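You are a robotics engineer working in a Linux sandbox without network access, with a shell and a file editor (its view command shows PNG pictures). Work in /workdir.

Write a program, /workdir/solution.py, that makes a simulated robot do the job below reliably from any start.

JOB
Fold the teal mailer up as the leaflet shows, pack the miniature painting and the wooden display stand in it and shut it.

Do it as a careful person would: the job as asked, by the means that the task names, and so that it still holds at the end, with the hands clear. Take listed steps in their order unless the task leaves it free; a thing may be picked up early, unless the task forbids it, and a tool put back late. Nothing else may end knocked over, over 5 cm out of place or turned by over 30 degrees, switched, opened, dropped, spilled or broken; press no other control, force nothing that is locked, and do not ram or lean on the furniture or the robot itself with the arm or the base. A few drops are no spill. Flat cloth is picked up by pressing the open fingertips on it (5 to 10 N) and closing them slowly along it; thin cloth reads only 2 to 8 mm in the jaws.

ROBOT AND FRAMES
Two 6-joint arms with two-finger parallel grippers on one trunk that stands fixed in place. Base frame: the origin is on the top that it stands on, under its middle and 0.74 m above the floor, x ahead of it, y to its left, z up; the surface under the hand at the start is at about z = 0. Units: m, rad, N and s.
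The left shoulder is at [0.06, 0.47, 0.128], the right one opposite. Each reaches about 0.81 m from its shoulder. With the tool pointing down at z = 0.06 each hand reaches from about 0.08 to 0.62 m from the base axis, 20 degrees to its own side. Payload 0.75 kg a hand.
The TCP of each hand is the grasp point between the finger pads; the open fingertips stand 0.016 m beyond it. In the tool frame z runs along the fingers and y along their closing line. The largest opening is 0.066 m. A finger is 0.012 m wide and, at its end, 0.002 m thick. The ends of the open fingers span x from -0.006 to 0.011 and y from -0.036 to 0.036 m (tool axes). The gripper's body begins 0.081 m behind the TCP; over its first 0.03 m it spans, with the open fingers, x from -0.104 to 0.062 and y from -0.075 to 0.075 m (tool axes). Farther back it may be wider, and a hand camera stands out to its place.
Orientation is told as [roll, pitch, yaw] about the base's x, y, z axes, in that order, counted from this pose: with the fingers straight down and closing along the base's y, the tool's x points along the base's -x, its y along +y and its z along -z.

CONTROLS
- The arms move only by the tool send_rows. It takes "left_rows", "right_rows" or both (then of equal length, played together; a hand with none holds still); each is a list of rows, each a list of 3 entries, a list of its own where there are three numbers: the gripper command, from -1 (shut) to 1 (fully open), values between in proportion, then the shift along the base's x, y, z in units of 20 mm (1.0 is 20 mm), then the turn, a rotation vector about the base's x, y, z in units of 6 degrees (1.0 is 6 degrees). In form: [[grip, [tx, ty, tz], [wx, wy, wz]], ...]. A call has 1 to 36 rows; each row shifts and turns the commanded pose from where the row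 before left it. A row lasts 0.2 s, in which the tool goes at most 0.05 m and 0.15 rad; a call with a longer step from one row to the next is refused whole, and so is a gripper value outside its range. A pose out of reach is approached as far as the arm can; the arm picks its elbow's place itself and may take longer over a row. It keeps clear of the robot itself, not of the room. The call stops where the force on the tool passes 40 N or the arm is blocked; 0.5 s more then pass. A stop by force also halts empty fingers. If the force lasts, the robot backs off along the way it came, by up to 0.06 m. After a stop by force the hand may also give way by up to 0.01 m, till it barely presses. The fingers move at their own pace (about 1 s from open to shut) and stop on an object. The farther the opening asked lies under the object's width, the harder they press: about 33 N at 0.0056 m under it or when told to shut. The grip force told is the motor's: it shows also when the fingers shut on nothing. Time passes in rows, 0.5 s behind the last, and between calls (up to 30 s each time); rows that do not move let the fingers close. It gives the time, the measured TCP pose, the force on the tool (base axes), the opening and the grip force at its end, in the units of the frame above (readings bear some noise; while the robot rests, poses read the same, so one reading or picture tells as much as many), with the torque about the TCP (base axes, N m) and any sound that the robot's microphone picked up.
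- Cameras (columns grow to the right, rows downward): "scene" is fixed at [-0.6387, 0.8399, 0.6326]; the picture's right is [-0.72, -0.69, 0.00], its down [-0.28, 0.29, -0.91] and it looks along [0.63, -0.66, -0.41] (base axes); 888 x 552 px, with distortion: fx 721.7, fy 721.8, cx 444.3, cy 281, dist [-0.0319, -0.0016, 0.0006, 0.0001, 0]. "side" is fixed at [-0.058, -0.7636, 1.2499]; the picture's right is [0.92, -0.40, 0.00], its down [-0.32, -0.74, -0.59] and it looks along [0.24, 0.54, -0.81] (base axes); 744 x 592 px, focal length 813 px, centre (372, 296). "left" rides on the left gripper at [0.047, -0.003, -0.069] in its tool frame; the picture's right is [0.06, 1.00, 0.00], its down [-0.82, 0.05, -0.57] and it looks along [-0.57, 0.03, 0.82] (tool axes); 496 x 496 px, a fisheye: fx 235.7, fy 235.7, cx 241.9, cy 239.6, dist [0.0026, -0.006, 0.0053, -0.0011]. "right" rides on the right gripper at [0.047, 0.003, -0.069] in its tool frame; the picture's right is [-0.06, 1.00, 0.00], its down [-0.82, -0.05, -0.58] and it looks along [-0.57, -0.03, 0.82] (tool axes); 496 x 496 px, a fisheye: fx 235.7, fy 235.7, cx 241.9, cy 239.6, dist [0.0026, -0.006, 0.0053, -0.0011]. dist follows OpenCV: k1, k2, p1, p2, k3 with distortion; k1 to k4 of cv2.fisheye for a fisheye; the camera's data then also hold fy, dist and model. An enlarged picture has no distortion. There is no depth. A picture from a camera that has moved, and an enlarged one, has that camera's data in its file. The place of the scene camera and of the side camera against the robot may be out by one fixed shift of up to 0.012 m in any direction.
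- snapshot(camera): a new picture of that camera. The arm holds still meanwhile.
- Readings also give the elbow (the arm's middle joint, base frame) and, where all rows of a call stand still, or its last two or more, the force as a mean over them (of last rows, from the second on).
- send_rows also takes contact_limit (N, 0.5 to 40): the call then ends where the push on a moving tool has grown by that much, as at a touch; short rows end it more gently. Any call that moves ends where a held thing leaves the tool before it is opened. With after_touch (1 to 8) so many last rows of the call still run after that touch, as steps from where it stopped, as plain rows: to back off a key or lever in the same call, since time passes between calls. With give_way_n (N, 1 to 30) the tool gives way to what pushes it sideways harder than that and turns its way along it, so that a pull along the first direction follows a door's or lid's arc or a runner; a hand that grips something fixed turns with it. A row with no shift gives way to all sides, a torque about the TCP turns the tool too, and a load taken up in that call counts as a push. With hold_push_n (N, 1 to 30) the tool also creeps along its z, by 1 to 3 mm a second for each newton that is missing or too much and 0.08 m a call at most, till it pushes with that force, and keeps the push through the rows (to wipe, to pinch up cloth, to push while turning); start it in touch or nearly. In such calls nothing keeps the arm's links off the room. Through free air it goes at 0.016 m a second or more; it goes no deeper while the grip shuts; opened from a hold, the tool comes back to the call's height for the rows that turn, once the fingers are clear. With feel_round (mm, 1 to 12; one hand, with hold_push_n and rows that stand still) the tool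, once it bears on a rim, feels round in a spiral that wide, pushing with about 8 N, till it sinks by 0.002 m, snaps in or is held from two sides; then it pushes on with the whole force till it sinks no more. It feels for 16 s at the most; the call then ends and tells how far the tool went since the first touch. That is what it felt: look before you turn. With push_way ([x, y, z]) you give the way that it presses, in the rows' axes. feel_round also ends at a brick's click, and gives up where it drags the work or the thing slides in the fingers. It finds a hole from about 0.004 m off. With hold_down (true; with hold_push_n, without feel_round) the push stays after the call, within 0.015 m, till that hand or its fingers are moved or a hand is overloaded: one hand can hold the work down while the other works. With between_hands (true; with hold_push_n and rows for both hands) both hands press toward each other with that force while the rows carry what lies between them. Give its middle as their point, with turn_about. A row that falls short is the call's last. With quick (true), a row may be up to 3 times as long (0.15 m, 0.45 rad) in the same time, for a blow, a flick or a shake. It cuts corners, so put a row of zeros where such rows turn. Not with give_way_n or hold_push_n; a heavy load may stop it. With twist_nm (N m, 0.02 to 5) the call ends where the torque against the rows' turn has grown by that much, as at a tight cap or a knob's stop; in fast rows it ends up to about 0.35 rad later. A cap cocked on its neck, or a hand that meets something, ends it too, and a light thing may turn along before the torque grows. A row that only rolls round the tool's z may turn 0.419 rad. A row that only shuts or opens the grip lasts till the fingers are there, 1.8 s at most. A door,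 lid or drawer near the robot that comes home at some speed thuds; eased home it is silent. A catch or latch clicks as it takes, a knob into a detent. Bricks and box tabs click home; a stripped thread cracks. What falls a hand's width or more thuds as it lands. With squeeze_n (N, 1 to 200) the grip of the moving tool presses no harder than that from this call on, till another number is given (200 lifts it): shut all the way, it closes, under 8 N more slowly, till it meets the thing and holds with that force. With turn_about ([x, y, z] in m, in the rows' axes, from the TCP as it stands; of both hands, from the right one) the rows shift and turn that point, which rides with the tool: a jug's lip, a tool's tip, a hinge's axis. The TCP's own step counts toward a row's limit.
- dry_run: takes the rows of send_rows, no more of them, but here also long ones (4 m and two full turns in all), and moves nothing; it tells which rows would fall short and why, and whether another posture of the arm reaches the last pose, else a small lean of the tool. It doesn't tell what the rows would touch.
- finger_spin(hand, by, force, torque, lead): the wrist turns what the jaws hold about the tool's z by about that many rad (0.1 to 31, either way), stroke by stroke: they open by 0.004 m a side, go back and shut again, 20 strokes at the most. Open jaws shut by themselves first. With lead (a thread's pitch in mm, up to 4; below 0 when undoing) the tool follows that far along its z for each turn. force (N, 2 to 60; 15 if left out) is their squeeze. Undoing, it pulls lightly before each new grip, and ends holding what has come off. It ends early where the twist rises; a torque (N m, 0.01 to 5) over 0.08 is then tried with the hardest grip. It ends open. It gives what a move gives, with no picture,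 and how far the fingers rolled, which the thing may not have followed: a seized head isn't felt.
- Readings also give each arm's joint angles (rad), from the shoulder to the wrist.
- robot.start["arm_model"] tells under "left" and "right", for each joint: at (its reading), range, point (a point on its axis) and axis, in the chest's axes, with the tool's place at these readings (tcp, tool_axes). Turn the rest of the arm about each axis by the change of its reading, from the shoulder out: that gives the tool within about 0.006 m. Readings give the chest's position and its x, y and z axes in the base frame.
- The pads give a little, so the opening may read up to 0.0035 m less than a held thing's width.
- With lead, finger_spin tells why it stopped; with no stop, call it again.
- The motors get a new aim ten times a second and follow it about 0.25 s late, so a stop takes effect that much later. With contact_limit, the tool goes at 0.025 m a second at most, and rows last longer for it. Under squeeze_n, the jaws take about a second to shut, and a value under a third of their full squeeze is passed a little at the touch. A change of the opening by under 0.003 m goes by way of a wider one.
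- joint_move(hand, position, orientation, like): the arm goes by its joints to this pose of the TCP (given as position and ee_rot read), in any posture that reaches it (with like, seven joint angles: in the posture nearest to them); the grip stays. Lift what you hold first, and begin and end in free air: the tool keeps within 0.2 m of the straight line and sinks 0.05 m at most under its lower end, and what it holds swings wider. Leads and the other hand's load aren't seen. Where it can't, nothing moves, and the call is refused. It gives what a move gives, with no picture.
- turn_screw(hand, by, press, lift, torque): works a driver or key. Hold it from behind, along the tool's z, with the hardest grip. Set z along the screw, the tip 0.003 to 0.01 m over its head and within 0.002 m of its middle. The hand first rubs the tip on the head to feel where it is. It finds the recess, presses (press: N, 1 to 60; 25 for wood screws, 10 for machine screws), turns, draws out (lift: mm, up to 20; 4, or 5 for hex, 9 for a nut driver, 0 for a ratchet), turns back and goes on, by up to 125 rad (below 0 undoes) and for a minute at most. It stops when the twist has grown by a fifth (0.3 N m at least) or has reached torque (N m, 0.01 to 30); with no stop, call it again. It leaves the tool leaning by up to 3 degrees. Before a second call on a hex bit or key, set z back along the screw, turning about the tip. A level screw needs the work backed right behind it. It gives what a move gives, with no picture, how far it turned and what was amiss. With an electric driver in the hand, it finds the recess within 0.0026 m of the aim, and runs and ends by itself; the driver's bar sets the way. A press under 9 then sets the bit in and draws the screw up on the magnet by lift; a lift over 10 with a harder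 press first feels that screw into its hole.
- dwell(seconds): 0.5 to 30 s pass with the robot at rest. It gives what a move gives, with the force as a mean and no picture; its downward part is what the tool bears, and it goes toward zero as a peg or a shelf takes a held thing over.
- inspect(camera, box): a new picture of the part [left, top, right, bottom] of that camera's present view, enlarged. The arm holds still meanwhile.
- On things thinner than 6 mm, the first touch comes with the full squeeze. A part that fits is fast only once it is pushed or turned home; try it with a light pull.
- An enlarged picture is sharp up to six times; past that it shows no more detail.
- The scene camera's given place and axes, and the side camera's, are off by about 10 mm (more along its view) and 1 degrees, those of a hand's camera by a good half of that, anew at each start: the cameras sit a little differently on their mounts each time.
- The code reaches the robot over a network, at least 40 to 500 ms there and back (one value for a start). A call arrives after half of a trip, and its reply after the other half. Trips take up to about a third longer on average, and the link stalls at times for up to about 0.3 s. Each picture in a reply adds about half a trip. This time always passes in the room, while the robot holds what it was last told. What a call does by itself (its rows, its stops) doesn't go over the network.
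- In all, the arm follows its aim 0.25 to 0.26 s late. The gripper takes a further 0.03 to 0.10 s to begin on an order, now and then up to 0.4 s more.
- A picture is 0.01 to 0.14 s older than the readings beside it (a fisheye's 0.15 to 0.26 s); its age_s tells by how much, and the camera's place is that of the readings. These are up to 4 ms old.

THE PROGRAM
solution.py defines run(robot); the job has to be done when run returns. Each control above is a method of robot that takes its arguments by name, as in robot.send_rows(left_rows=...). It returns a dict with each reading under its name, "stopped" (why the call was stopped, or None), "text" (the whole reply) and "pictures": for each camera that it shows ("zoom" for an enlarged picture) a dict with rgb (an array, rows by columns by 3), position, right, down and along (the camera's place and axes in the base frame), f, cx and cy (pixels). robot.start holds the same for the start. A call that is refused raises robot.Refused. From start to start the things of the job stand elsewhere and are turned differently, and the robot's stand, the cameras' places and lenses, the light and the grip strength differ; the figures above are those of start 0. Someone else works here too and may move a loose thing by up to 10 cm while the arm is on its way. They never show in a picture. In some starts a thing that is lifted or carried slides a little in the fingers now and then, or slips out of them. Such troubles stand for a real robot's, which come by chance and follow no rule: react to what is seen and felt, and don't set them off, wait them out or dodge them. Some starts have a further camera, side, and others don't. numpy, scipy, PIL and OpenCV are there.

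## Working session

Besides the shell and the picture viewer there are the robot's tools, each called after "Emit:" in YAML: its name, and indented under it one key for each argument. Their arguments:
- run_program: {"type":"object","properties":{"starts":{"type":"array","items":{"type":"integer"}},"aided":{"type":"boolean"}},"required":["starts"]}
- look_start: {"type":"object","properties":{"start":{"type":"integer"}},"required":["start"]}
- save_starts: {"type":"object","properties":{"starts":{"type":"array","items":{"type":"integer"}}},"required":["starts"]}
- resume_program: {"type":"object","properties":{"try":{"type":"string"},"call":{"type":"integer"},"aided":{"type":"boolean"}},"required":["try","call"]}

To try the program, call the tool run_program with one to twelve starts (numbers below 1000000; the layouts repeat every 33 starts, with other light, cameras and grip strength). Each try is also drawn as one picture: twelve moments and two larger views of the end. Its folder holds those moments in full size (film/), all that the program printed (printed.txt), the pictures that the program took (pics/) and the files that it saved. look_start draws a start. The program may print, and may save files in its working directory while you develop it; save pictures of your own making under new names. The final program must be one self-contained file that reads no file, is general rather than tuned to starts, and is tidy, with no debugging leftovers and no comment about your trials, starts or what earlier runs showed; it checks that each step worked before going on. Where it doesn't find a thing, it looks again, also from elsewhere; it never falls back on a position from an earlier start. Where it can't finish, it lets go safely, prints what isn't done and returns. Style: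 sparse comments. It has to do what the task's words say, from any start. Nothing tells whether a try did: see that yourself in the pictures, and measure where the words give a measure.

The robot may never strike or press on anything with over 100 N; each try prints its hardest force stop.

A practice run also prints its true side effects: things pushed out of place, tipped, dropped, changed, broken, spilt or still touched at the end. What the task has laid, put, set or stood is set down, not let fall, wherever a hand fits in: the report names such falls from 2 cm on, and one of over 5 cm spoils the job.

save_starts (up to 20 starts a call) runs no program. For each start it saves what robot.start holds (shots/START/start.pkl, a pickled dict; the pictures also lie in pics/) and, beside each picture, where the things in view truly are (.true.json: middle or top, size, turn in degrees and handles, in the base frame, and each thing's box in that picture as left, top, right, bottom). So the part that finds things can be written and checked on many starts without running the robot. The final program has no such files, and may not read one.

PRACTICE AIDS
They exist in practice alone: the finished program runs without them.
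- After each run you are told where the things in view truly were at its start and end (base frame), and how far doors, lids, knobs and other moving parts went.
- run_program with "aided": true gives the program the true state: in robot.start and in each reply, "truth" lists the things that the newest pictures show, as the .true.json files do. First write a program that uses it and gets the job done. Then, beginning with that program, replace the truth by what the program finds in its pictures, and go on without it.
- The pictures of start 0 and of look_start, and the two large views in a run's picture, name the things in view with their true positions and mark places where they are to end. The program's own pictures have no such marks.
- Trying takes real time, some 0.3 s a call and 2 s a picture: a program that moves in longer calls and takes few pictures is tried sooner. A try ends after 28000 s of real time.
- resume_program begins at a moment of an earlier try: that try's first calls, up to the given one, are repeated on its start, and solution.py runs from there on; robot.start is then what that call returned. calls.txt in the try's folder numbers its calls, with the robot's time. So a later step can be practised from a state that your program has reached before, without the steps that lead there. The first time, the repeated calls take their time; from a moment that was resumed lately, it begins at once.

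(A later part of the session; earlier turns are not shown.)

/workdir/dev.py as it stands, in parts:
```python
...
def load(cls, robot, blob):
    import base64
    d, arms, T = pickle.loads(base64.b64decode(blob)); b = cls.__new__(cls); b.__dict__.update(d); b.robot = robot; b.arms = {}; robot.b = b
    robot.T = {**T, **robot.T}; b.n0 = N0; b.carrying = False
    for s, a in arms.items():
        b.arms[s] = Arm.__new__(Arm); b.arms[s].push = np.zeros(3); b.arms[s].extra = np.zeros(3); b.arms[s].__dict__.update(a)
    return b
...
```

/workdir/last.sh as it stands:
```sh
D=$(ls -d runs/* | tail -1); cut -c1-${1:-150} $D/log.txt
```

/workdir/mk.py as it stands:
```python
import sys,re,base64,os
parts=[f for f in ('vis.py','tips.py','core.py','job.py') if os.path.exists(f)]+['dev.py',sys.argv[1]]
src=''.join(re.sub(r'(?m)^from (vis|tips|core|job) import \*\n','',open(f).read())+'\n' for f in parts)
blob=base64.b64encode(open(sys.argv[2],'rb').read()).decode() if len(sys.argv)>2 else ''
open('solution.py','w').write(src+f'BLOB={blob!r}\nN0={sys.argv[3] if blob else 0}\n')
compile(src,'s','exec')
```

```bash
cd /workdir && sh last.sh 170; ls runs/064_start23/film; cat shots/23/*scene*.true.json | head -c 1800
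```

```text
F=87 B=64 lfe=84 lbe=78 lo=44 lt=1 li=1 lw=21 rfe=79 rbe=79 M=240,7,2,3,t0
1 R[12 -125 113] e[-3 -1 -1] F[-1 -3 1] w36  
2 R[43 -114 45] e[2 -1 1] F[1 0 1] w36  
3 R[43 -114 44] e[2 0 0] F[0 0 3] w2 rbe=78 M=242,8,2,2,t0 
4 R[25 -114 25] e[0 -1 -4] F[-1 0 9] w2 B=90 rbe=79 
5 R[34 -114 35] e[0 -1 -1] F[-3 -4 0] w2 B=77 rbe=77 M=245,9,2,2,t0 
6 L[-2 245 75] e[0 -1 0] F[0 -1 1] w0 lfe=83 lo=42 M=245,9,2,1,t1 
7 L[0 224 65] e[0 1 0] F[-1 2 0] w0 M=245,10,2,1,t1 
8 L[1 105 87] e[-1 -2 -1] F[-3 6 1] w53 lfe=94 lbe=92 lo=91 lt=26 li=11 rfe=78 rbe=87 M=237,-7,2,9,t0 
9 R[31 -118 27] e[5 -5 -2] F[4 2 0] w2 lfe=90 lbe=90 lo=90 li=10 rbe=88 M=236,-8,2,9,t0 
10 L[2 89 50] e[1 -1 2] F[0 2 5] w40 lt=99 li=24 lw=20 rbe=86 M=234,-5,2,9,t0 
12 L[1 94 14] e[1 0 0] F[0 -3 2] w32 B=88 li=58 rbe=81 M=231,4,2,6,t0 
13 L[3 104 16] e[3 -1 2] F[2 -4 -1] w8 lt=71 li=109 M=233,4,3,6,t0 
14 L[3 105 15] e[3 0 2] F[2 -2 17] w9 lt=76 li=105 M=233,5,3,5,t1 
15 L[3 104 14] e[3 0 0] F[-1 4 0] w13 B=87 lt=80 li=99 rbe=80 M=235,6,3,5,t1 
16 L[-16 103 92] e[2 -1 0] F[1 -1 -3] w30  
17 R[ 5 -119 100] e[0 0 -1] F[1 0 -2] w36 F=86 rbe=79 M=235,6,2,5,t0  heard: click, click
18 L[-35 293 171] e[1 -2 1] F[2 -3 0] w30 R[-65 -304 172] e[1 1 2] F[2 2 0] w36  
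SAVED locked1 call 185 F=86 B=87 lfe=90 lbe=90 lo=90 lt=80 li=99 lw=20 rfe=78 rbe=79 M=235,6,2,5,t0
SAVED raised-1 call 197 F=86 B=86 lfe=90 lbe=90 lo=90 lt=80 li=99 lw=20 rfe=83 rbe=89 ro=45 rt=1 ri=1 M=234,6,2,5,t0
43 R[ 4 -106 16] e[4 -1 3] F[2 1 20] w8 lt=81 li=100 rfe=90 rbe=90 ro=90 rt=80 ri=100  heard: click, click
SAVED locked-1 call 214 F=86 B=86 lfe=90 lbe=90 lo=90 lt=81 li=98 lw=20 rfe=90 rbe=90 ro=90 rt=82 ri=98 M=234,6,2,5,t0
00_372s.png
01_392s.png
02_407s.png
03_429s.png
04_453s.png
05_460s.png
06_460s.png
07_484s.png
08_490s.png
09_517s.png
10_538s.png
11_538s.pngcat: 'shots/23/*scene*.true.json': No such file or directory
```

```bash
cd /workdir && ls shots/23 shots/23/pics; cat lay.py; python3 - <<'EOF'
import json,glob
for k in range(33):
    T={}
    for f in glob.glob(f'shots/{k}/pics/*.true.json'):
        d=json.load(open(f)); d=d if isinstance(d,list) else d.get('things',d)
        for t in d: T.setdefault(t['name'],dict(t,cams=''))['cams']+=f.split('_')[-1][:2]+' '
    if k==0: print([ (n,{a:b for a,b in t.items() if a!='box'}) for n,t in T.items() if 'mailer' not in n])
    f=lambda n:(f"{T[n]['centre'][0]*1000:4.0f},{T[n]['centre'][1]*1000:4.0f},{T[n]['yaw']:4.0f}" if n in T else '-')
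    print(k,'M',f('teal mailer'),'| P',f('miniature painting'),T.get('miniature painting',{}).get('cams'),'| S',f('wooden display stand'),T.get('wooden display stand',{}).get('cams'),'|',[(n[:6],f(n)) for n in T if 'block' in n])
EOF
```

```text
shots/23:
pics
start.pkl

shots/23/pics:
000_left.json
000_left.png
000_left.true.json
000_right.json
000_right.png
000_right.true.json
000_scene.json
000_scene.png
000_scene.true.json
000_side.json
000_side.png
000_side.true.json
from vis import *
import json,glob,pickle
def layout(st):
    T={}
    for f in glob.glob(f'shots/{st}/pics/*.true.json'):
        d=json.load(open(f))
        for t in (d if isinstance(d,list) else d['things']): T[t['name']]=t
    return T
if __name__=='__main__':
  ims=[]; names=set()
  for st in range(33):
    T=layout(st); im=np.full((200,250,3),255,np.uint8); S=0.25
    px=lambda p: np.round(np.c_[125-np.array(p)[:,1]*S,175-np.array(p)[:,0]*S]*16).astype(np.int32)
    m=T['teal mailer']; c=np.array(m['centre'][:2])*1000; M=rz(m['yaw']+90)[:2,:2]
    for n,P in PANELS.items(): cv2.polylines(im,[px(np.array(P[3])@M.T+c)],True,(130,130,0),1,cv2.LINE_AA,4)
    cv2.circle(im,(125,175),12,(0,0,0),-1)
    for n,t in T.items():
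        if n.startswith('teal') or n.startswith('goal') or 'size' not in t: continue
        names.add(n); a,b=np.array(t['size'][:2])*500
        col=(0,0,255) if 'painting' in n else (0,140,0) if 'display' in n else (120,120,120)
        cv2.polylines(im,[px(np.array([(a,b),(a,-b),(-a,-b),(-a,b)])@rz(t['yaw'])[:2,:2].T+np.array(t['centre'][:2])*1000)],True,col,2 if col[0]==0 else 1,cv2.LINE_AA,4)
    cv2.putText(im,f"{st} {c[0]:.0f},{c[1]:.0f},{m['yaw']+90:.0f}",(2,12),0,0.45,(0,0,0),1); im[-1]=0; im[:,-1]=0
    ims.append(im)
  ims+=[ims[0]*0]*3
  cv2.imwrite('pics/m.png',np.vstack([np.hstack(ims[i:i+6]) for i in range(0,36,6)])); print(names)
[('miniature painting', {'name': 'miniature painting', 'centre': [0.564, 0.304, 0.008], 'size': [0.08, 0.055, 0.016], 'yaw': 17.0, 'tilt': 0, 'foot_top_z': [0.0, 0.016], 'cams': 'si sc ri le '}), ('wooden display stand', {'name': 'wooden display stand', 'centre': [0.053, -0.289, 0.008], 'size': [0.07, 0.04, 0.016], 'yaw': -129.0, 'tilt': 0, 'foot_top_z': [0.0, 0.016], 'cams': 'si sc ri le '}), ('orange colour block', {'name': 'orange colour block', 'centre': [0.338, -0.24, 0.008], 'size': [0.074, 0.052, 0.016], 'yaw': -7.0, 'tilt': 0, 'foot_top_z': [0.0, 0.016], 'cams': 'si sc ri le '})]
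0 M  192,  80, -88 | P  564, 304,  17 si sc ri le  | S   53,-289,-129 si sc ri le  | [('orange', ' 338,-240,  -7')]
1 M  196,  64, -57 | P  272, 398,  22 si sc ri le  | S  106,-195,  46 si sc ri le  | [('orange', ' 338,-240,  -7'), ('blue c', ' 538, 220,-177')]
2 M  179,  86, -96 | P  418, 399,-112 si sc ri le  | S  162,-361,-157 si sc ri le  | [('orange', ' 338,-240,  -7')]
3 M  172, 101, -78 | P  294, 360, -11 si sc ri le  | S   28,-261,  49 si sc ri le  | [('orange', ' 338,-240,  -7'), ('blue c', ' 538, 220,-177')]
4 M  150,  -6, -76 | P  349, 304, -65 si sc ri le  | S  212,-468, -96 si sc ri le  | [('blue c', ' 488, 120,-177'), ('orange', ' 288,-340,  -7')]
5 M  163,  96, -82 | P  271, 330,  15 si sc ri le  | S  188,-340,  68 si sc ri le  | [('orange', ' 338,-240,  -7'), ('blue c', ' 538, 220,-177')]
6 M  204,  30, -68 | P  344, 318, -21 si sc ri le  | S  133,-251, 138 si sc ri le  | [('orange', ' 338,-240,  -7')]
7 M  187,  11, -71 | P  406, 289,  -6 si sc ri le  | S   95,-231, -52 si sc ri le  | [('orange', ' 338,-240,  -7'), ('blue c', ' 538, 220,-177')]
8 M  174,  28, -60 | P  346, 367, 132 si sc ri le  | S  239,-435,-142 si sc ri le  | [('orange', ' 338,-290,  -7'), ('blue c', ' 538, 170,-177')]
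9 M  181,   0, -73 | P  366, 282,-175 si sc ri le  | S   23,-207, 160 si sc ri le  | []
10 M  158,   3, -93 | P  434, 264, -21 si sc ri le  | S  146,-337,-123 si sc ri le  | [('blue c', ' 488, 170,-177')]
11 M  196, -67, -69 | P  318, 318,  98 si sc ri le  | S   14,-305, -74 si sc ri le  | [('blue c', ' 538, 120,-177')]
12 M  163,  93, -91 | P  314, 383, 176 si sc ri le  | S  236,-267,-158 si sc ri le  | [('orange', ' 338,-240,  -7'), ('blue c', ' 538, 220,-177')]
13 M  159,  15, -93 | P  506, 272,-131 si sc ri le  | S  236,-323, 137 si sc ri le  | [('orange', ' 338,-290,  -7')]
14 M  190,  61, -86 | P  286, 371, -23 si sc ri le  | S  279,-361, -39 si sc ri le  | [('orange', ' 338,-240,  -7')]
15 M  179,  61, -83 | P  310, 310,-173 si sc ri le  | S  128,-308, 169 si sc ri le  | [('orange', ' 338,-240,  -7')]
16 M  205, -46, -61 | P  366, 301, -95 si sc ri le  | S  193,-289, 165 si sc ri le  | [('blue c', ' 538, 120,-177')]
17 M  182,  95, -63 | P  249, 407, -82 si sc ri le  | S   95,-293, -87 si sc ri le  | [('orange', ' 338,-240,  -7')]
18 M  197,  84, -84 | P  463, 335, -74 si sc ri le  | S  215,-269, -29 si sc ri le  | [('orange', ' 338,-240,  -7')]
19 M  140,  33, -83 | P  317, 462, -65 si sc ri le  | S   65,-286,  -4 si sc ri le  | [('orange', ' 288,-240,  -7')]
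20 M  170, -38, -74 | P  236, 222, -22 si sc ri le  | S   76,-289,  -6 si sc ri le  | [('blue c', ' 538, 120,-177')]
21 M  165,  68, -67 | P  392, 443,-167 si sc ri le  | S   51,-308,   8 si sc ri le  | [('orange', ' 338,-240,  -7')]
22 M  147, -36, -95 | P  334, 332,-100 si sc ri le  | S  272,-412, 119 si sc ri le  | [('orange', ' 338,-290,  -7')]
23 M  217,  42, -84 | P  350, 441,  47 si sc ri le  | S   66,-298,  -8 si sc ri le  | [('orange', ' 338,-240,  -7')]
24 M  180,  83, -90 | P  328, 316,-105 si sc ri le  | S  226,-346, 154 si sc ri le  | [('orange', ' 338,-240,  -7')]
25 M  205, -34, -92 | P  392, 305,  82 si sc ri le  | S   37,-244,  -3 si sc ri le  | [('blue c', ' 538, 120,-177')]
26 M  173,  31, -70 | P  384, 384, 161 si sc ri le  | S  164,-338, 178 si sc ri le  | [('blue c', ' 538, 220,-177')]
27 M  177,  -9, -64 | P  294, 324, 155 si sc ri le  | S   36,-248,-177 si sc ri le  | [('blue c', ' 538, 120,-177')]
28 M  207,  72,-102 | P  377, 336,-109 si sc ri le  | S   89,-282,-140 si sc ri le  | [('orange', ' 338,-240,  -7')]
29 M  205, -72, -80 | P  282, 329, -61 si sc ri le  | S  242,-379,  79 si sc ri le  | [('orange', ' 338,-340,  -7')]
30 M  175,  12, -79 | P  373, 260, -33 si sc ri le  | S  218,-396, 164 si sc ri le  | [('orange', ' 338,-290,  -7')]
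31 M  217,  20, -73 | P  307, 279,  56 si sc ri le  | S   85,-268,  16 si sc ri le  | [('blue c', ' 538, 220,-177')]
32 M  195,  59,-104 | P  226, 378,-124 si sc ri le  | S  111,-260, -75 si sc ri le  | [('orange', ' 338,-240,  -7')]
```

```bash
cd /workdir && python3 lay.py && ls runs | tail -3
```

```text
{'blue colour block', 'leaflet', 'wooden display stand', 'orange colour block', 'miniature painting'}
062_start23
063_start23
064_start23
```

View /workdir/runs/064_start23/film/11_538s.png

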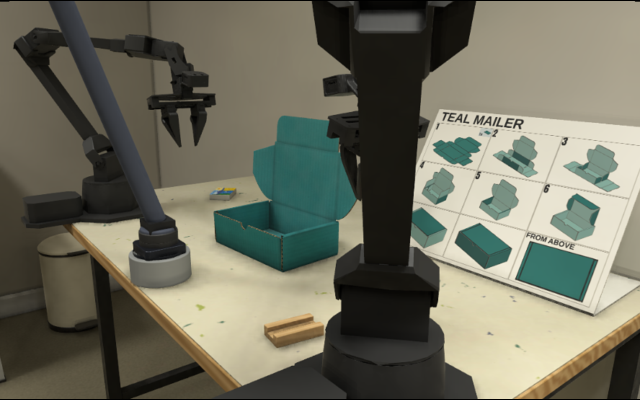

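```bash
cd /workdir && ls && wc -l vis.py core.py job.py dev.py mk.py sim.py dry.py tips.py && cat core.py
```

```text
calfit.pkl
core.py
d1.py
d2.py
d3.py
d4.py
d5.py
d6.py
d7.py
dev.py
dry.py
e1.py
e10.py
e2.py
e3.py
e4.py
e5.py
e6.py
e7.py
e8.py
e9.py
geo.py
id1.py
id2.py
job.py
kin.py
last.sh
lay.py
lib0.py
lib1.py
mk.py
mk.sh
mont.py
pics
poses.pkl
rect.py
rect2.py
runs
shots
sil.py
sim.py
solution.py
start0
summ.py
t1.py
t10.py
t11.py
t12.py
t13.py
t14.py
t15.py
t16.py
t17.py
t18.py
t19.py
t2.py
t20.py
t21.py
t22.py
t23.py
t24.py
t25.py
t26.py
t3.py
t4.py
t4b.py
t5.py
t6.py
t7.py
t8.py
t9.py
tips.py
trk.pkl
vis.py
  257 vis.py
  264 core.py
  242 job.py
   69 dev.py
    6 mk.py
   86 sim.py
   24 dry.py
   24 tips.py
  972 total
from vis import *
from tips import *
import re
from collections import namedtuple
from scipy.optimize import least_squares

HANDS = {1: 'left', -1: 'right'}
JOINTS = [0, 1, 3, 4, 5, 6]
TIP = np.array([4, 0, 15.5])
TIP_CORNERS = np.array([(9, -1, 15.1), (-1.1, -1, 15.2), (9, 1, 15.1), (-1.1, 1, 15.2)])
STICTION = np.array([2.7, 3.7, 6.3, 1.8, 3, 1.5]) * 1e-3
STIFFNESS = np.array([80, 280, 250, 80, 180, 40])
Goal = namedtuple('Goal', 'p R grip push', defaults=(None, (0, 0, 0)))


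class Stuck(Exception):
    pass


def axes(z, x):
    z = unit(z)
    x = unit(np.array(x, float) - z * (z @ x))
    return np.array([x, np.cross(z, x), z]).T


def tool(lean, toward, roll, side=1):
    """Points lean degrees off straight down, toward an azimuth; roll 0 has the camera underneath; side mirrors."""
    return rz(side * toward) @ rv([0, -np.radians(lean), 0]) @ rz(side * roll) @ np.diag([-1., 1, -1])


def finger(R, way, width=66):
    """The tip of the finger that lies that way, in the tool's frame."""
    return np.array([0, np.sign(R[:, 1] @ way) * width / 2, 0])


class Arm:
    """Kinematics of the fingertips' middle; offset turns joint readings into true angles."""

    def __init__(self, start, side):
        self.side, self.name = side, HANDS[side]
        model = start['arm_model'][self.name]
        C, c = np.array(start['chest axes']).T, np.array(start['chest position'])
        self.zero, self.range = np.array(model['at'])[JOINTS], np.array(model['range'])[JOINTS]
        self.points = 1000 * (np.array(model['point'])[JOINTS] @ C.T + c)
        self.axes = np.array([unit(C @ a) for a in np.array(model['axis'])[JOINTS]])
        self.skews = [np.cross(np.eye(3), a) for a in self.axes]
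        self.tool = Rotation.from_matrix(C @ np.array(model['tool_axes']).T).as_matrix()
        self.tip = 1000 * (C @ model['tcp'] + c) + self.tool @ TIP
        self.offset, self.heading, self.grip = np.zeros(6), np.zeros(6), 1.
        self.read(start)
        self.halt()
        self.sent = self.fk(self.lead(self.q))
        p, R = self.told
        view = View(start['pictures'][self.name])
        self.mount = self.given_mount = ((view.p - p) @ R, R.T @ view.R)

    def read(self, reply):
        R = Rotation.from_euler('xyz', reply[self.name + '_ee_rot']).as_matrix() @ np.diag([-1., 1, -1])
        self.told = (1000 * np.array(reply[self.name + '_position']) + R @ TIP, R)
        self.q = self.ik(*self.told, np.array(reply[self.name + '_joint angles'])[JOINTS], False)
        self.width = 1000 * reply[self.name + '_gripper_width']
        self.force, self.moment = np.array(reply[self.name + '_force']), np.array(reply[self.name + '_moment'])

    def halt(self):
        self.sent, self.aim = self.told, self.q.copy()
        self.drift, self.push, self.extra = np.zeros(6), np.zeros(3), np.zeros(3)

    def links(self, q):
        R, t, P, A = np.eye(3), np.zeros(3), np.zeros((6, 3)), np.zeros((6, 3))
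        for j, (K, d) in enumerate(zip(self.skews, q - self.zero)):
            P[j], A[j] = R @ self.points[j] + t, R @ self.axes[j]
            R = R @ (np.eye(3) + np.sin(d) * K + (1 - np.cos(d)) * K @ K)
            t = P[j] - R @ self.points[j]
        return R @ self.tip + t, R @ self.tool, P, A

    def fk(self, q):
        return self.links(q)[:2]

    def ik(self, p, R, q, bounded=True):
        """Where a joint comes to its end, the tip keeps its place and the tool's direction gives."""
        q = np.array(q, float)
        low, high = self.range.T + self.offset + [[0.07, 0.07, 0.3, 0.07, 0.07, 0.07], [-0.07] * 6] if bounded else (-9, 9)
        for _ in range(40):
            q = np.clip(q, low, high)
            a, Q, P, A = self.links(q)
            e, J = np.r_[p - a, 20 * lg(R @ Q.T)], np.c_[np.cross(A, a - P), 20 * A].T
            for _ in range(2):
                d = np.linalg.solve(J.T @ J + 0.01 * np.eye(6), J.T @ e)
                J[:, (q <= low) & (d < 0) | (q >= high) & (d > 0)] = 0
            if np.abs(d).max() < 2e-5:
                break
            q += d * min(1, 0.4 / np.abs(d).max())
        return np.clip(q, low, high)

    def posture(self, p, R):
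        d = p - self.points[0]
        q = self.ik(p, R, [self.axes[0, 2] * np.arctan2(d[1], d[0]), 0.2, 1.2, 0, 1.4, 0], False)
        if q[4] < 0:
            q[3:] = q[3] + np.pi, -q[4], q[5] + np.pi
        return self.ik(p, R, (q + np.pi) % (2 * np.pi) - np.pi)

    def reaches(self, p, R, q):
        a, A = self.fk(q)
        return np.linalg.norm(a - p) < 3 and np.linalg.norm(lg(A @ R.T)) < 0.3

    @property
    def pose(self):
        return self.fk(self.q + self.offset)

    @property
    def goal(self):
        return self.fk(self.aim + self.offset)

    def camera(self, q=None):
        p, R = self.fk((self.q if q is None else q) + self.offset)
        return p + R @ self.mount[0], R @ self.mount[1]

    def plan(self, way, step, swing):
        """Joint angles, grip and push, row by row: along straight lines, or with swing by the joints."""
        q, grip, push, out = self.aim + self.offset, self.grip, self.push, []
        for goal in way:
            p1, R1, grip1, push1 = Goal(*goal)
            p0, R0 = self.fk(q)
            w, grip1 = lg(R1 @ R0.T), grip if grip1 is None else grip1
            n = max(np.linalg.norm(p1 - p0) / step, np.linalg.norm(w) / 0.12, np.linalg.norm(push1 - push) / 6, 1e-3)
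            if swing:
                q0, q1 = q, self.posture(p1, R1)
                n = max(n, np.abs(q1 - q0).max() / 0.25)
                path = [self.fk(q0 + (q1 - q0) * s) for s in np.linspace(0, 1, 13)]
                for (a, A), (b, B) in zip(path, path[1:]):
                    n = max(n, 12 * np.linalg.norm(b - a) / 42, 12 * np.linalg.norm(lg(B @ A.T)) / 0.13)
            for s in np.linspace(0, 1, int(np.ceil(n)) + 1)[1:]:
                q = q0 + (q1 - q0) * s if swing else self.ik(p0 + (p1 - p0) * s, rv(w * s) @ R0, q)
                out.append((q - self.offset, grip + (grip1 - grip) * s, push + (push1 - push) * s))
            grip, push = out[-1][1:]
            if not self.reaches(p1, R1, q):
                raise Stuck(f'the {self.name} hand does not reach {p1.round()}')
        return out

    def lead(self, q):
        """The angles to ask for so that the soft joints come to rest at q despite weight, friction and the push."""
        tip, _, P, A = self.links(q)
        load = np.zeros(6)
        for j, masses in ((1, [(1, P[2]), (0.6, P[4]), (0.5, tip)]), (2, [(0.6, P[4]), (0.5, tip)])):
            load[j] = sum(m * np.cross(UP, c - P[j]) @ A[j] for m, c in masses) / 1000
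        give = np.cross(A, tip - P) @ self.push / 1000 / STIFFNESS
        return q - 0.023 * load + give + self.heading * (STICTION + [0, 0.0134 * abs(load[1]), 0, 0, 0, 0])

    def learn(self, most):
        (p, R), (a, A) = self.told, self.fk(self.aim)
        if np.linalg.norm(p - a) < most:
            self.drift += np.r_[p - a, 0.5 * lg(R @ A.T)]

    def row(self, q, grip, push):
        self.heading = np.clip(self.heading + (q - self.aim) / 0.002, -1, 1)
        self.aim, self.grip, self.push = q, grip, push
        (p0, R0), (p1, R1) = self.sent, self.fk(self.lead(q))
        p1, R1 = p1 + self.extra - self.drift[:3], rv(-self.drift[3:]) @ R1
        d, w = p1 - R1 @ TIP - p0 + R0 @ TIP, lg(R1 @ R0.T)
        k = min(1, 49 / (np.linalg.norm(d) + 1e-9), 0.148 / (np.linalg.norm(w) + 1e-9))
        R1 = rv(k * w) @ R0
        self.sent = (p0 + k * d + (R1 - R0) @ TIP, R1)
        return [float(np.clip(grip, -1, 1)), (k * d / 20).tolist(), (np.degrees(k * w) / 6).tolist()]


class Bench:
    def __init__(self, robot):
        self.robot = robot
        self.arms = {side: Arm(robot.start, side) for side in HANDS}
        self.centre, self.yaw, self.angles = np.zeros(3), 0., {}
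        self.said, self.carrying = '', False

    def take(self, reply):
        for arm in self.arms.values():
            if arm.name + '_position' in reply:
                arm.read(reply)
        return reply

    def move(self, ways, step=35, swing=False, free=False, keep=False, **limits):
        """ways: side -> poses. free: the hands end in the air, so what they lack there is sag."""
        plans = {s: self.arms[s].plan(way if isinstance(way, list) else [way], step, swing) for s, way in ways.items()}
        n = max(map(len, plans.values()))
        for s in () if keep else plans:
            self.arms[s].extra = np.zeros(3)
        i = 0
        while i < n:
            rows = {HANDS[s] + '_rows': [self.arms[s].row(*plan[min(k, len(plan) - 1)]) for k in range(i, min(i + 36, n))]
                    for s, plan in plans.items()}
            reply = self.take(self.robot.send_rows(**rows, **limits))
            self.said = reply['text']
            brushed = not self.carrying and re.search(r'in row (\d+).*held thing left', reply['stopped'] or '')
            i += int(brushed[1]) if brushed else 36
            if reply['stopped'] or 'out of reach' in self.said:
                for s in plans:
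                    self.arms[s].halt()
                if not brushed:
                    return False
        for s in plans if free else ():
            self.arms[s].learn(np.inf if swing else 8)
        return True

    def settle(self, goals, tries=3, within=1.2):
        """Adds to the commands what the loaded hands still lack; the next move begins without it again."""
        for _ in range(tries):
            lack = {s: self.arms[s].goal[0] - self.arms[s].pose[0] for s in goals}
            if max(map(np.linalg.norm, lack.values())) < within:
                break
            for s, d in lack.items():
                self.arms[s].extra += d * min(1, 8 / np.linalg.norm(d))
            if not self.move(goals, keep=True):
                return False
        return True

    def at(self, p, R, shift=(0, 0, 0), grip=None, push=(0, 0, 0)):
        """The hand's pose that puts the point shift of the tool at p, with R, both in the mailer's frame."""
        M = rz(self.yaw)
        return Goal(self.centre + M @ (np.array(p, float) - R @ shift), M @ R, grip, M @ push)

    def local(self, p, R):
        M = rz(self.yaw)
        return (p - self.centre) @ M, M.T @ R

    def snap(self, camera, wait=True):
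        if wait:
            self.take(self.robot.dwell(seconds=0.5))
        return View(self.robot.snapshot(camera=camera)['pictures'][camera])

    def calibrate(self):
        """Finds the joints' offsets, the hand cameras' mounts and the blank's place from views of the blank."""
        shots, corners, x = [], {}, np.zeros(27)
        centre, yaw = self.centre.copy(), self.yaw
        scale = np.r_[30, 30, 10, np.tile(np.r_[np.radians([1, 1, 1, 3, 3, 3]), 6, 3, 6, np.radians([0.7] * 3)], 2)]

        def misfit(x):
            y = x * scale
            self.centre, self.yaw = centre + [*y[:2], 0], yaw + y[2]
            for arm, z in zip(self.arms.values(), y[3:].reshape(2, 12)):
                arm.offset = z[:6]
                arm.mount = (arm.given_mount[0] + z[6:9], rv(z[9:]) @ arm.given_mount[1])
            out = [x]
            for arm, q, _, found, weight in shots:
                p, R = self.local(*arm.camera(q))
                out.append(weight @ np.r_[found['p'] - p, lg(found['R'] @ R.T)])
            for arm, (view, px) in corners.items():
                tips = TIP_CORNERS * [1, 33, 1] - TIP
                out.append((view.project((tips - arm.mount[0]) @ arm.mount[1]) - px).ravel() / 0.6)
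            return np.concatenate(out)
        for k, (u, v, z, lean, turn) in enumerate([(110, 150, 130, (0, -0.2), 20), (40, 170, 50, (0.1, -0.7), 70),
                                                   (130, 130, 70, (0.3, -0.3), -40), (40, 130, 40, (-0.2, 0), 0),
                                                   (80, 130, 60, (0.3, -0.4), 110)]):
            self.move({s: self.at((u, s * v, z), axes((lean[0], s * lean[1], -1), (-cs(turn), -s * sn(turn), 0)))
                       for s in HANDS}, swing=True, free=True)
            for s, arm in self.arms.items():
                view = self.snap(arm.name, s > 0)
                found = fit(view, *self.local(*arm.camera())[::-1], {}, {}, 10, 4, (30, 24, 16, 10, 6, 4, 3)[min(2 * k, 2):])
                if found['matched'] > max(60, 0.6 * found['shown']):
                    cov = found['cov'] + np.diag(np.r_[[0.4] * 3, np.radians([0.12] * 3)] ** 2)
                    shots.append((arm, arm.q, view, found, np.linalg.cholesky(np.linalg.inv(cov)).T))
                views = [shot[2] for shot in shots if shot[0] is arm]
                if len(views) > 3:
                    corners[arm] = (view, tip_corners(views))
            x = least_squares(misfit, x, loss='soft_l1', f_scale=2).x
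            self.cal = misfit(x)
        return len(shots)
```

```bash
cd /workdir && cat job.py
```

```text
from core import *

U, V = np.eye(3)[:2]
KEPT = 0.57


def back_off(goal, far, grip=None):
    return Goal(goal.p - far * goal.R[:, 2], goal.R, goal.grip if grip is None else grip)


class Job(Bench):
    def go(self, ways, **how):
        if not self.move(ways, **how):
            raise Stuck('a hand was stopped on its way')

    def wait(self, seconds):
        self.take(self.robot.dwell(seconds=seconds))

    def park(self, *sides):
        self.go({s: Goal(np.array([190., s * 300, 170]), tool(15, -90, 0, s)) for s in sides}, swing=True, free=True)

    def shifted(self, goal, *by):
        return goal._replace(p=goal.p + rz(self.yaw) @ by)

    def approach(self, goals, far=70, near=8, via=(0, 0, 0)):
        self.go({s: self.shifted(back_off(g, far), *via) for s, g in goals.items()}, swing=True, free=True)
        self.go({s: back_off(g, near) for s, g in goals.items()}, step=20, free=True)

    def leave(self, *sides, far=70):
        self.go({s: [Goal(*self.arms[s].goal), back_off(Goal(*self.arms[s].goal), far)] for s in sides}, step=20)

    def hold(self, places, force=25):
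        """Presses the base down with shut fingers; places: side -> (u, v, R)."""
        goals = {s: self.at((u, v, 3 + 5.5 * abs(R[2, 0]) + 2.5 * abs(R[2, 1])), R, grip=-1) for s, (u, v, R) in places.items()}
        self.approach(goals)
        self.go({s: [g, g._replace(push=-force * UP)] for s, g in goals.items()}, step=4)

    def on(self, name, angles, u, v, R, force=0, width=0, off=0):
        """The goal that has a fingertip push on the outer face of a panel."""
        Q, t = fold({**self.angles, **angles})[name][:2]
        n = Q[:, 2]
        off += 5.5 * abs(n @ R[:, 0]) + (0 if width else 2.5 * abs(n @ R[:, 1]))
        return self.at(Q @ (u, v, -off) + t, R, finger(R, -n, width), width / 33 - 1, force * n)

    def pry(self, side, name, along, squeeze, camera):
        """Lifts a flat panel between one fingertip at its cut edge and the other on the card behind its crease."""
        arm, (_, hinge, way, outline) = self.arms[side], PANELS[name]
        way, length = np.array([*way, 0]), (np.subtract(outline, hinge) @ way).max()
        width = min(66, length + 4)
        pivot = np.array([*hinge, 3.5]) + along * (V if way[0] else U) + way * (length - width - 2)

        def goal(tilt, push=0, out=0, grip=None):
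            R = axes(way * sn(tilt) - UP * cs(tilt), camera)
            p = pivot + out * way + UP * max(0, -width * sn(tilt) - 3)
            return self.at(p, R, finger(R, -way, width), grip, -push * UP)
        self.approach({side: goal(-5.5, 0, 7, width / 33 - 1)}, 50, 5)
        idle = arm.moment
        self.go({side: [goal(-5.5, 0, 7), goal(-5.5, 6, 7)]}, step=3)
        pivot[2] += (arm.pose[0] - arm.goal[0])[2]
        self.go({side: [goal(-5.5, 0, 7), goal(-5.5, 1)]}, step=3)
        self.go({side: goal(-5, 20)})
        for tilt in np.arange(-4.4, 1, 0.6):
            self.go({side: goal(tilt, 22)})
            if (arm.moment - idle) @ rz(self.yaw) @ np.cross(way, UP) < -0.35:
                break
        print('tilt', tilt)
        self.go({side: goal(tilt, 22, grip=(length - 9) / 33 - 1)}, squeeze_n=squeeze)
        width = arm.width + 3
        self.go({side: [goal(a, 22) for a in np.linspace(tilt + 3, 43, 8)]}, step=3)
        self.wait(2)
        free = goal(43, grip=1)
        self.go({side: [free] * 3}, squeeze_n=200)
        self.go({side: Goal(free.p + 50 * UP, goal(20).R)}, step=12)
        self.angles[name] = 20

    def swing_lid(self, held, seconds):
        """Takes the left wing between the fingers and swings the lid and the back wall up by it."""
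        wing, start = ('wing', 1), self.angles.get('back', 0)

        def goal(back, flap, r, force=0):
            R = rv([0, np.radians(6 - 0.47 * back), 0]) @ tool(46, -112, 90)
            return self.on(wing, {'back': back, wing: flap}, 205, 97 + r, R, force, 24 + back / 8)
        self.approach({1: goal(start, 10, 62)}, near=0)
        self.go({1: [goal(start, 18, 42), goal(start, 30, 28, 1)]
                 + [goal(a, 36, 25, 2 + a / 60) for a in np.linspace(start + 5, held + 2, 8)]}, step=8)
        self.wait(seconds)
        self.angles['back'] = end = KEPT * held - 5
        self.go({1: [goal(a, 20, 30) for a in np.linspace(held, end, 4)] + [goal(end, 10, 70)]}, step=12)
        self.leave(1)

    def lift_lid(self):
        self.pry(1, ('wing', 1), 205, 13, -U)
        self.park(1)
        self.look()
        self.hold({-1: (max(-25, 140 - self.centre[0]), 0, tool(8, 90, 0))})
        self.swing_lid(72, 3)
        self.leave(-1)
        self.park(1, -1)

    def drag(self, centre, yaw):
        places = {s: (10, s * 70, tool(35, -90, 0, s)) for s in HANDS}
        self.hold(places, 7)
        way, ways = unit(centre - self.centre), {s: [] for s in HANDS}
        poses = np.linspace([*self.centre, self.yaw], [*centre, yaw], 7)[1:]
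        for *self.centre, self.yaw in poses:
            for s, (u, v, R) in places.items():
                ways[s].append(self.at((u, v, 6), R)._replace(push=2 * way - 7 * UP))
        self.centre = np.array(centre)
        self.go(ways, step=10)
        self.leave(1, -1)
        self.park(1, -1)

    def fold_back_wall(self, held=132):
        self.hold({-1: (-46, -19, tool(48, 23, -94))}, 28)
        self.swing_lid(held, 8)
        self.leave(-1)
        self.park(1, -1)

    def fold_front_wall(self, held=149):
        self.hold({-1: (24, -30, tool(17, 80, 105))})

        def goal(a, force, r=54):
            k = np.clip((a - 90) / 60, 0, 1)
            return self.on('front', {'front': a}, -66.5 - r, 68, tool(50 - 20 * k, -45 - 15 * k, 8 - 12 * k), force)
        start = self.angles['front']
        self.approach({1: goal(7, 0, 85)}, 50, 0)
        self.go({1: [goal(8, 0, 58)] + [goal(a, min(9, 2 + (a - start) / 8)) for a in np.linspace(start, 133, 10)]}, step=7)
        self.go({1: [goal(a, 9 + (a - 133) * 0.7) for a in np.linspace(133, held, 4)]}, step=4)
        self.settle({1: goal(held, 20)})
        self.wait(8)
        self.angles['front'] = KEPT * held
        self.go({1: [goal(a, max(0, (a - KEPT * held) / 5)) for a in np.linspace(held, KEPT * held - 10, 5)]}, step=10)
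        self.leave(1, -1)
        self.park(1, -1)

    def fold_ears(self, s, held=134):
        self.hold({-s: (-5, -10 * s, tool(16, 90, 90, s))}, 20)
        for name, end, poses in ((('backear', s), 1, [(53, -103, 5), (54, -78, 20)]), (('frontear', s), -1, [(41, -90, 5), (40, -100, 5)])):
            def goal(a, force, off=0):
                R = tool(*np.add(poses[0], np.subtract(poses[1], poses[0]) * max(a, 0) / 140), s)
                return self.on(name, {name: a}, end * 102, s * 155, R, force, off=off)
            start = self.angles.get(name, 0)
            self.approach({s: goal(start, 0, 12)}, near=0)
            self.go({s: [goal(a, min(2.5, (a - start) / 15)) for a in np.linspace(start, held, 10)]}, step=9)
            self.settle({s: goal(held, 2.5)})
            self.wait(6)
            self.angles[name] = KEPT * held
            self.go({s: [goal(a, 0) for a in np.linspace(held, KEPT * held - 15, 4)]}, step=12)
            self.leave(s, far=80)
        self.leave(-s)
        self.park(1, -1)

    def let_go(self, s, grip=0.1, far=75):
        p, R = self.arms[s].goal
        self.go({s: [Goal(p, R, grip)] * 3 + [back_off(Goal(p, R), far)]}, step=20)

    def across(self, name, angles, u, v, R, grip, push=0):
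        """The goal that has the fingertips on both faces of a panel, with the tool as near to R as that allows."""
        Q, t = fold({**self.angles, **angles})[name][:2]
        n = Q[:, 2]
        R = axes(R[:, 2] - n * (n @ R[:, 2]), R[:, 0] - n * (n @ R[:, 0]))
        return self.at(Q @ (u, v, HALF) + t, R, grip=grip, push=-push * UP)

    def raise_side(self, s):
        """The far hand tilts the blank by its front wall, so that the near one gets a finger under the side flap."""
        def wall(a, grip, push=0):
            return self.across('front', {'front': a}, -112, -35 * s, tool(14, 90, 0, s), grip, push)

        def flap(a, r, z=0):
            R = tool(46, -90 + a / 9, 90, s)
            return self.at((-25, s * (108.3 + r * cs(a)), r * sn(a) + z), R, finger(R, s * V, 40), 40 / 33 - 1)
        front = self.angles['front']
        self.go({-s: back_off(wall(front, 0), 50), s: flap(0, 148, 50)}, swing=True, free=True)
        self.go({-s: wall(front, 0), s: flap(0, 148, 5)}, step=20, free=True)
        self.go({-s: wall(front, -1)})
        self.go({-s: self.shifted(wall(front, -1), 0, 0, 28)}, step=10)
        self.go({s: flap(0, 119, 5)}, step=10)
        self.go({-s: [wall(front, -1), wall(88, -1, 18)]}, step=8)
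        self.go({s: [flap(a, 116) for a in np.linspace(15, 88, 6)]}, step=9)
        self.wait(4)
        self.go({s: [flap(70, 116), flap(45, 116), flap(33, 116), flap(28, 160)]}, step=14)
        self.let_go(-s)
        self.angles.update({'front': 86, ('outer', s): 44})
        self.park(1, -1)

    def straddle(self, s, outer, top, inner, r, lean, force=0, gap=0, off=0):
        """One fingertip on the inner wall's outer face, r from its crease, and the other outside the outer wall."""
        Q, t = fold({('outer', s): outer, ('top', s): top, ('inner', s): inner})['inner', s][:2]
        p, R = Q @ (0, s * (178 + r), -off - 1) + t, rv([0, -0.22, 0]) @ tool(lean, -90, -90, s)
        width = np.clip((110 + gap + 58 * cs(outer) - s * p[1]) / cs(lean), 0, 62)
        return self.at(p, R, finger(R, -s * V, width + 4 * (top + inner < 85)), width / 33 - 1, force * Q[:, 2])

    def hold_wall(self, s, force=12):
        wall = self.at((-15, s * 105, 38), rv([0, -0.22, 0]) @ tool(0, -90, -90, s), grip=0.1)
        self.approach({s: wall}, 60, 0)
        self.go({s: wall._replace(grip=-1)})
        self.go({s: wall._replace(grip=-1, push=-force * UP)})

    def roll_side(self, s):
        """Rolls the top and the inner wall over the ears; the far hand keeps the back wall upright or the blank still."""
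        ear = ('backear', -s)

        def pin(a, grip=-1, push=0, lean=22):
            return self.across(ear, {'back': a}, 94, -s * 147, tool(lean, 0, 180), grip, push)

        def tip_back(a):
            self.go({-s: self.shifted(pin(a, lean=a - 70), 0, 0, sunk)}, step=6)

        def roll(*way):
            self.go({s: [self.straddle(s, *w) for w in way]}, step=6)
        pinned = self.angles.get(('outer', -s), 0) < 80
        if pinned:
            back = self.angles['back']
            self.approach({-s: pin(back, 0.1)}, 75, 0)
            self.go({-s: pin(back)})
            self.go({-s: [pin(a, push=4) for a in np.linspace(back, 90, 4)[1:]] + [pin(90, push=14)]}, step=4)
            sunk = (self.arms[-s].pose[0] - pin(92).p)[2]
            tip_back(76)
        else:
            self.hold_wall(-s)
        outer = self.angles['outer', s]
        self.approach({s: self.straddle(s, outer - 4, 0, 0, 58, 16, 0, 60, 22)}, 10, 0, (0, 20 * s, 0))
        roll((outer, 0, 0, 56, 16, 1, 60, 4), (60, 3, 3, 52, 16, 2, 60, 2), (78, 5, 5, 46, 16, 2, 60), (89, 10, 9, 38, 16, 3, 60),
             (90, 36, 13, 36, 16, 4, 20))
        if pinned:
            tip_back(87)
        roll((90, 60, 12, 36, 16, 3, 4), (90, 85, 12, 35, 13, 3), (90, 104, 12, 34, 8, 3))
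        self.wait(4)
        roll((90, 102, 30, 38, 3, 3), (90, 100, 45, 46, 0, 2), (90, 99, 58, 54, 0, 2))
        self.lock_side(s)
        self.let_go(-s)
        self.park(1, -1)

    def lock_side(self, s):
        """Pinches the inner wall's foot over the slots and eases off, so that its tabs drop in."""
        def pinch(width, z=14, down=0):
            R = rv([0, -0.22, 0]) @ tool(0, -90, -90, s)
            return self.at((0, s * (110 - max(width, 10) / 2), z), R, grip=width / 33 - 1, push=-down * UP)
        self.go({s: [pinch(w) for w in (26, 22, 18, 14, 10, 5, 0, 0, 0)]})
        self.go({s: [pinch(6.5)] * 3 + [pinch(6.5, 13, 20)] * 3})
        self.go({s: [pinch(7.5, 13, 10), pinch(9.6, 13), pinch(9.6, 13), pinch(13), pinch(13)]})
        self.let_go(s, -0.1, 80)
```

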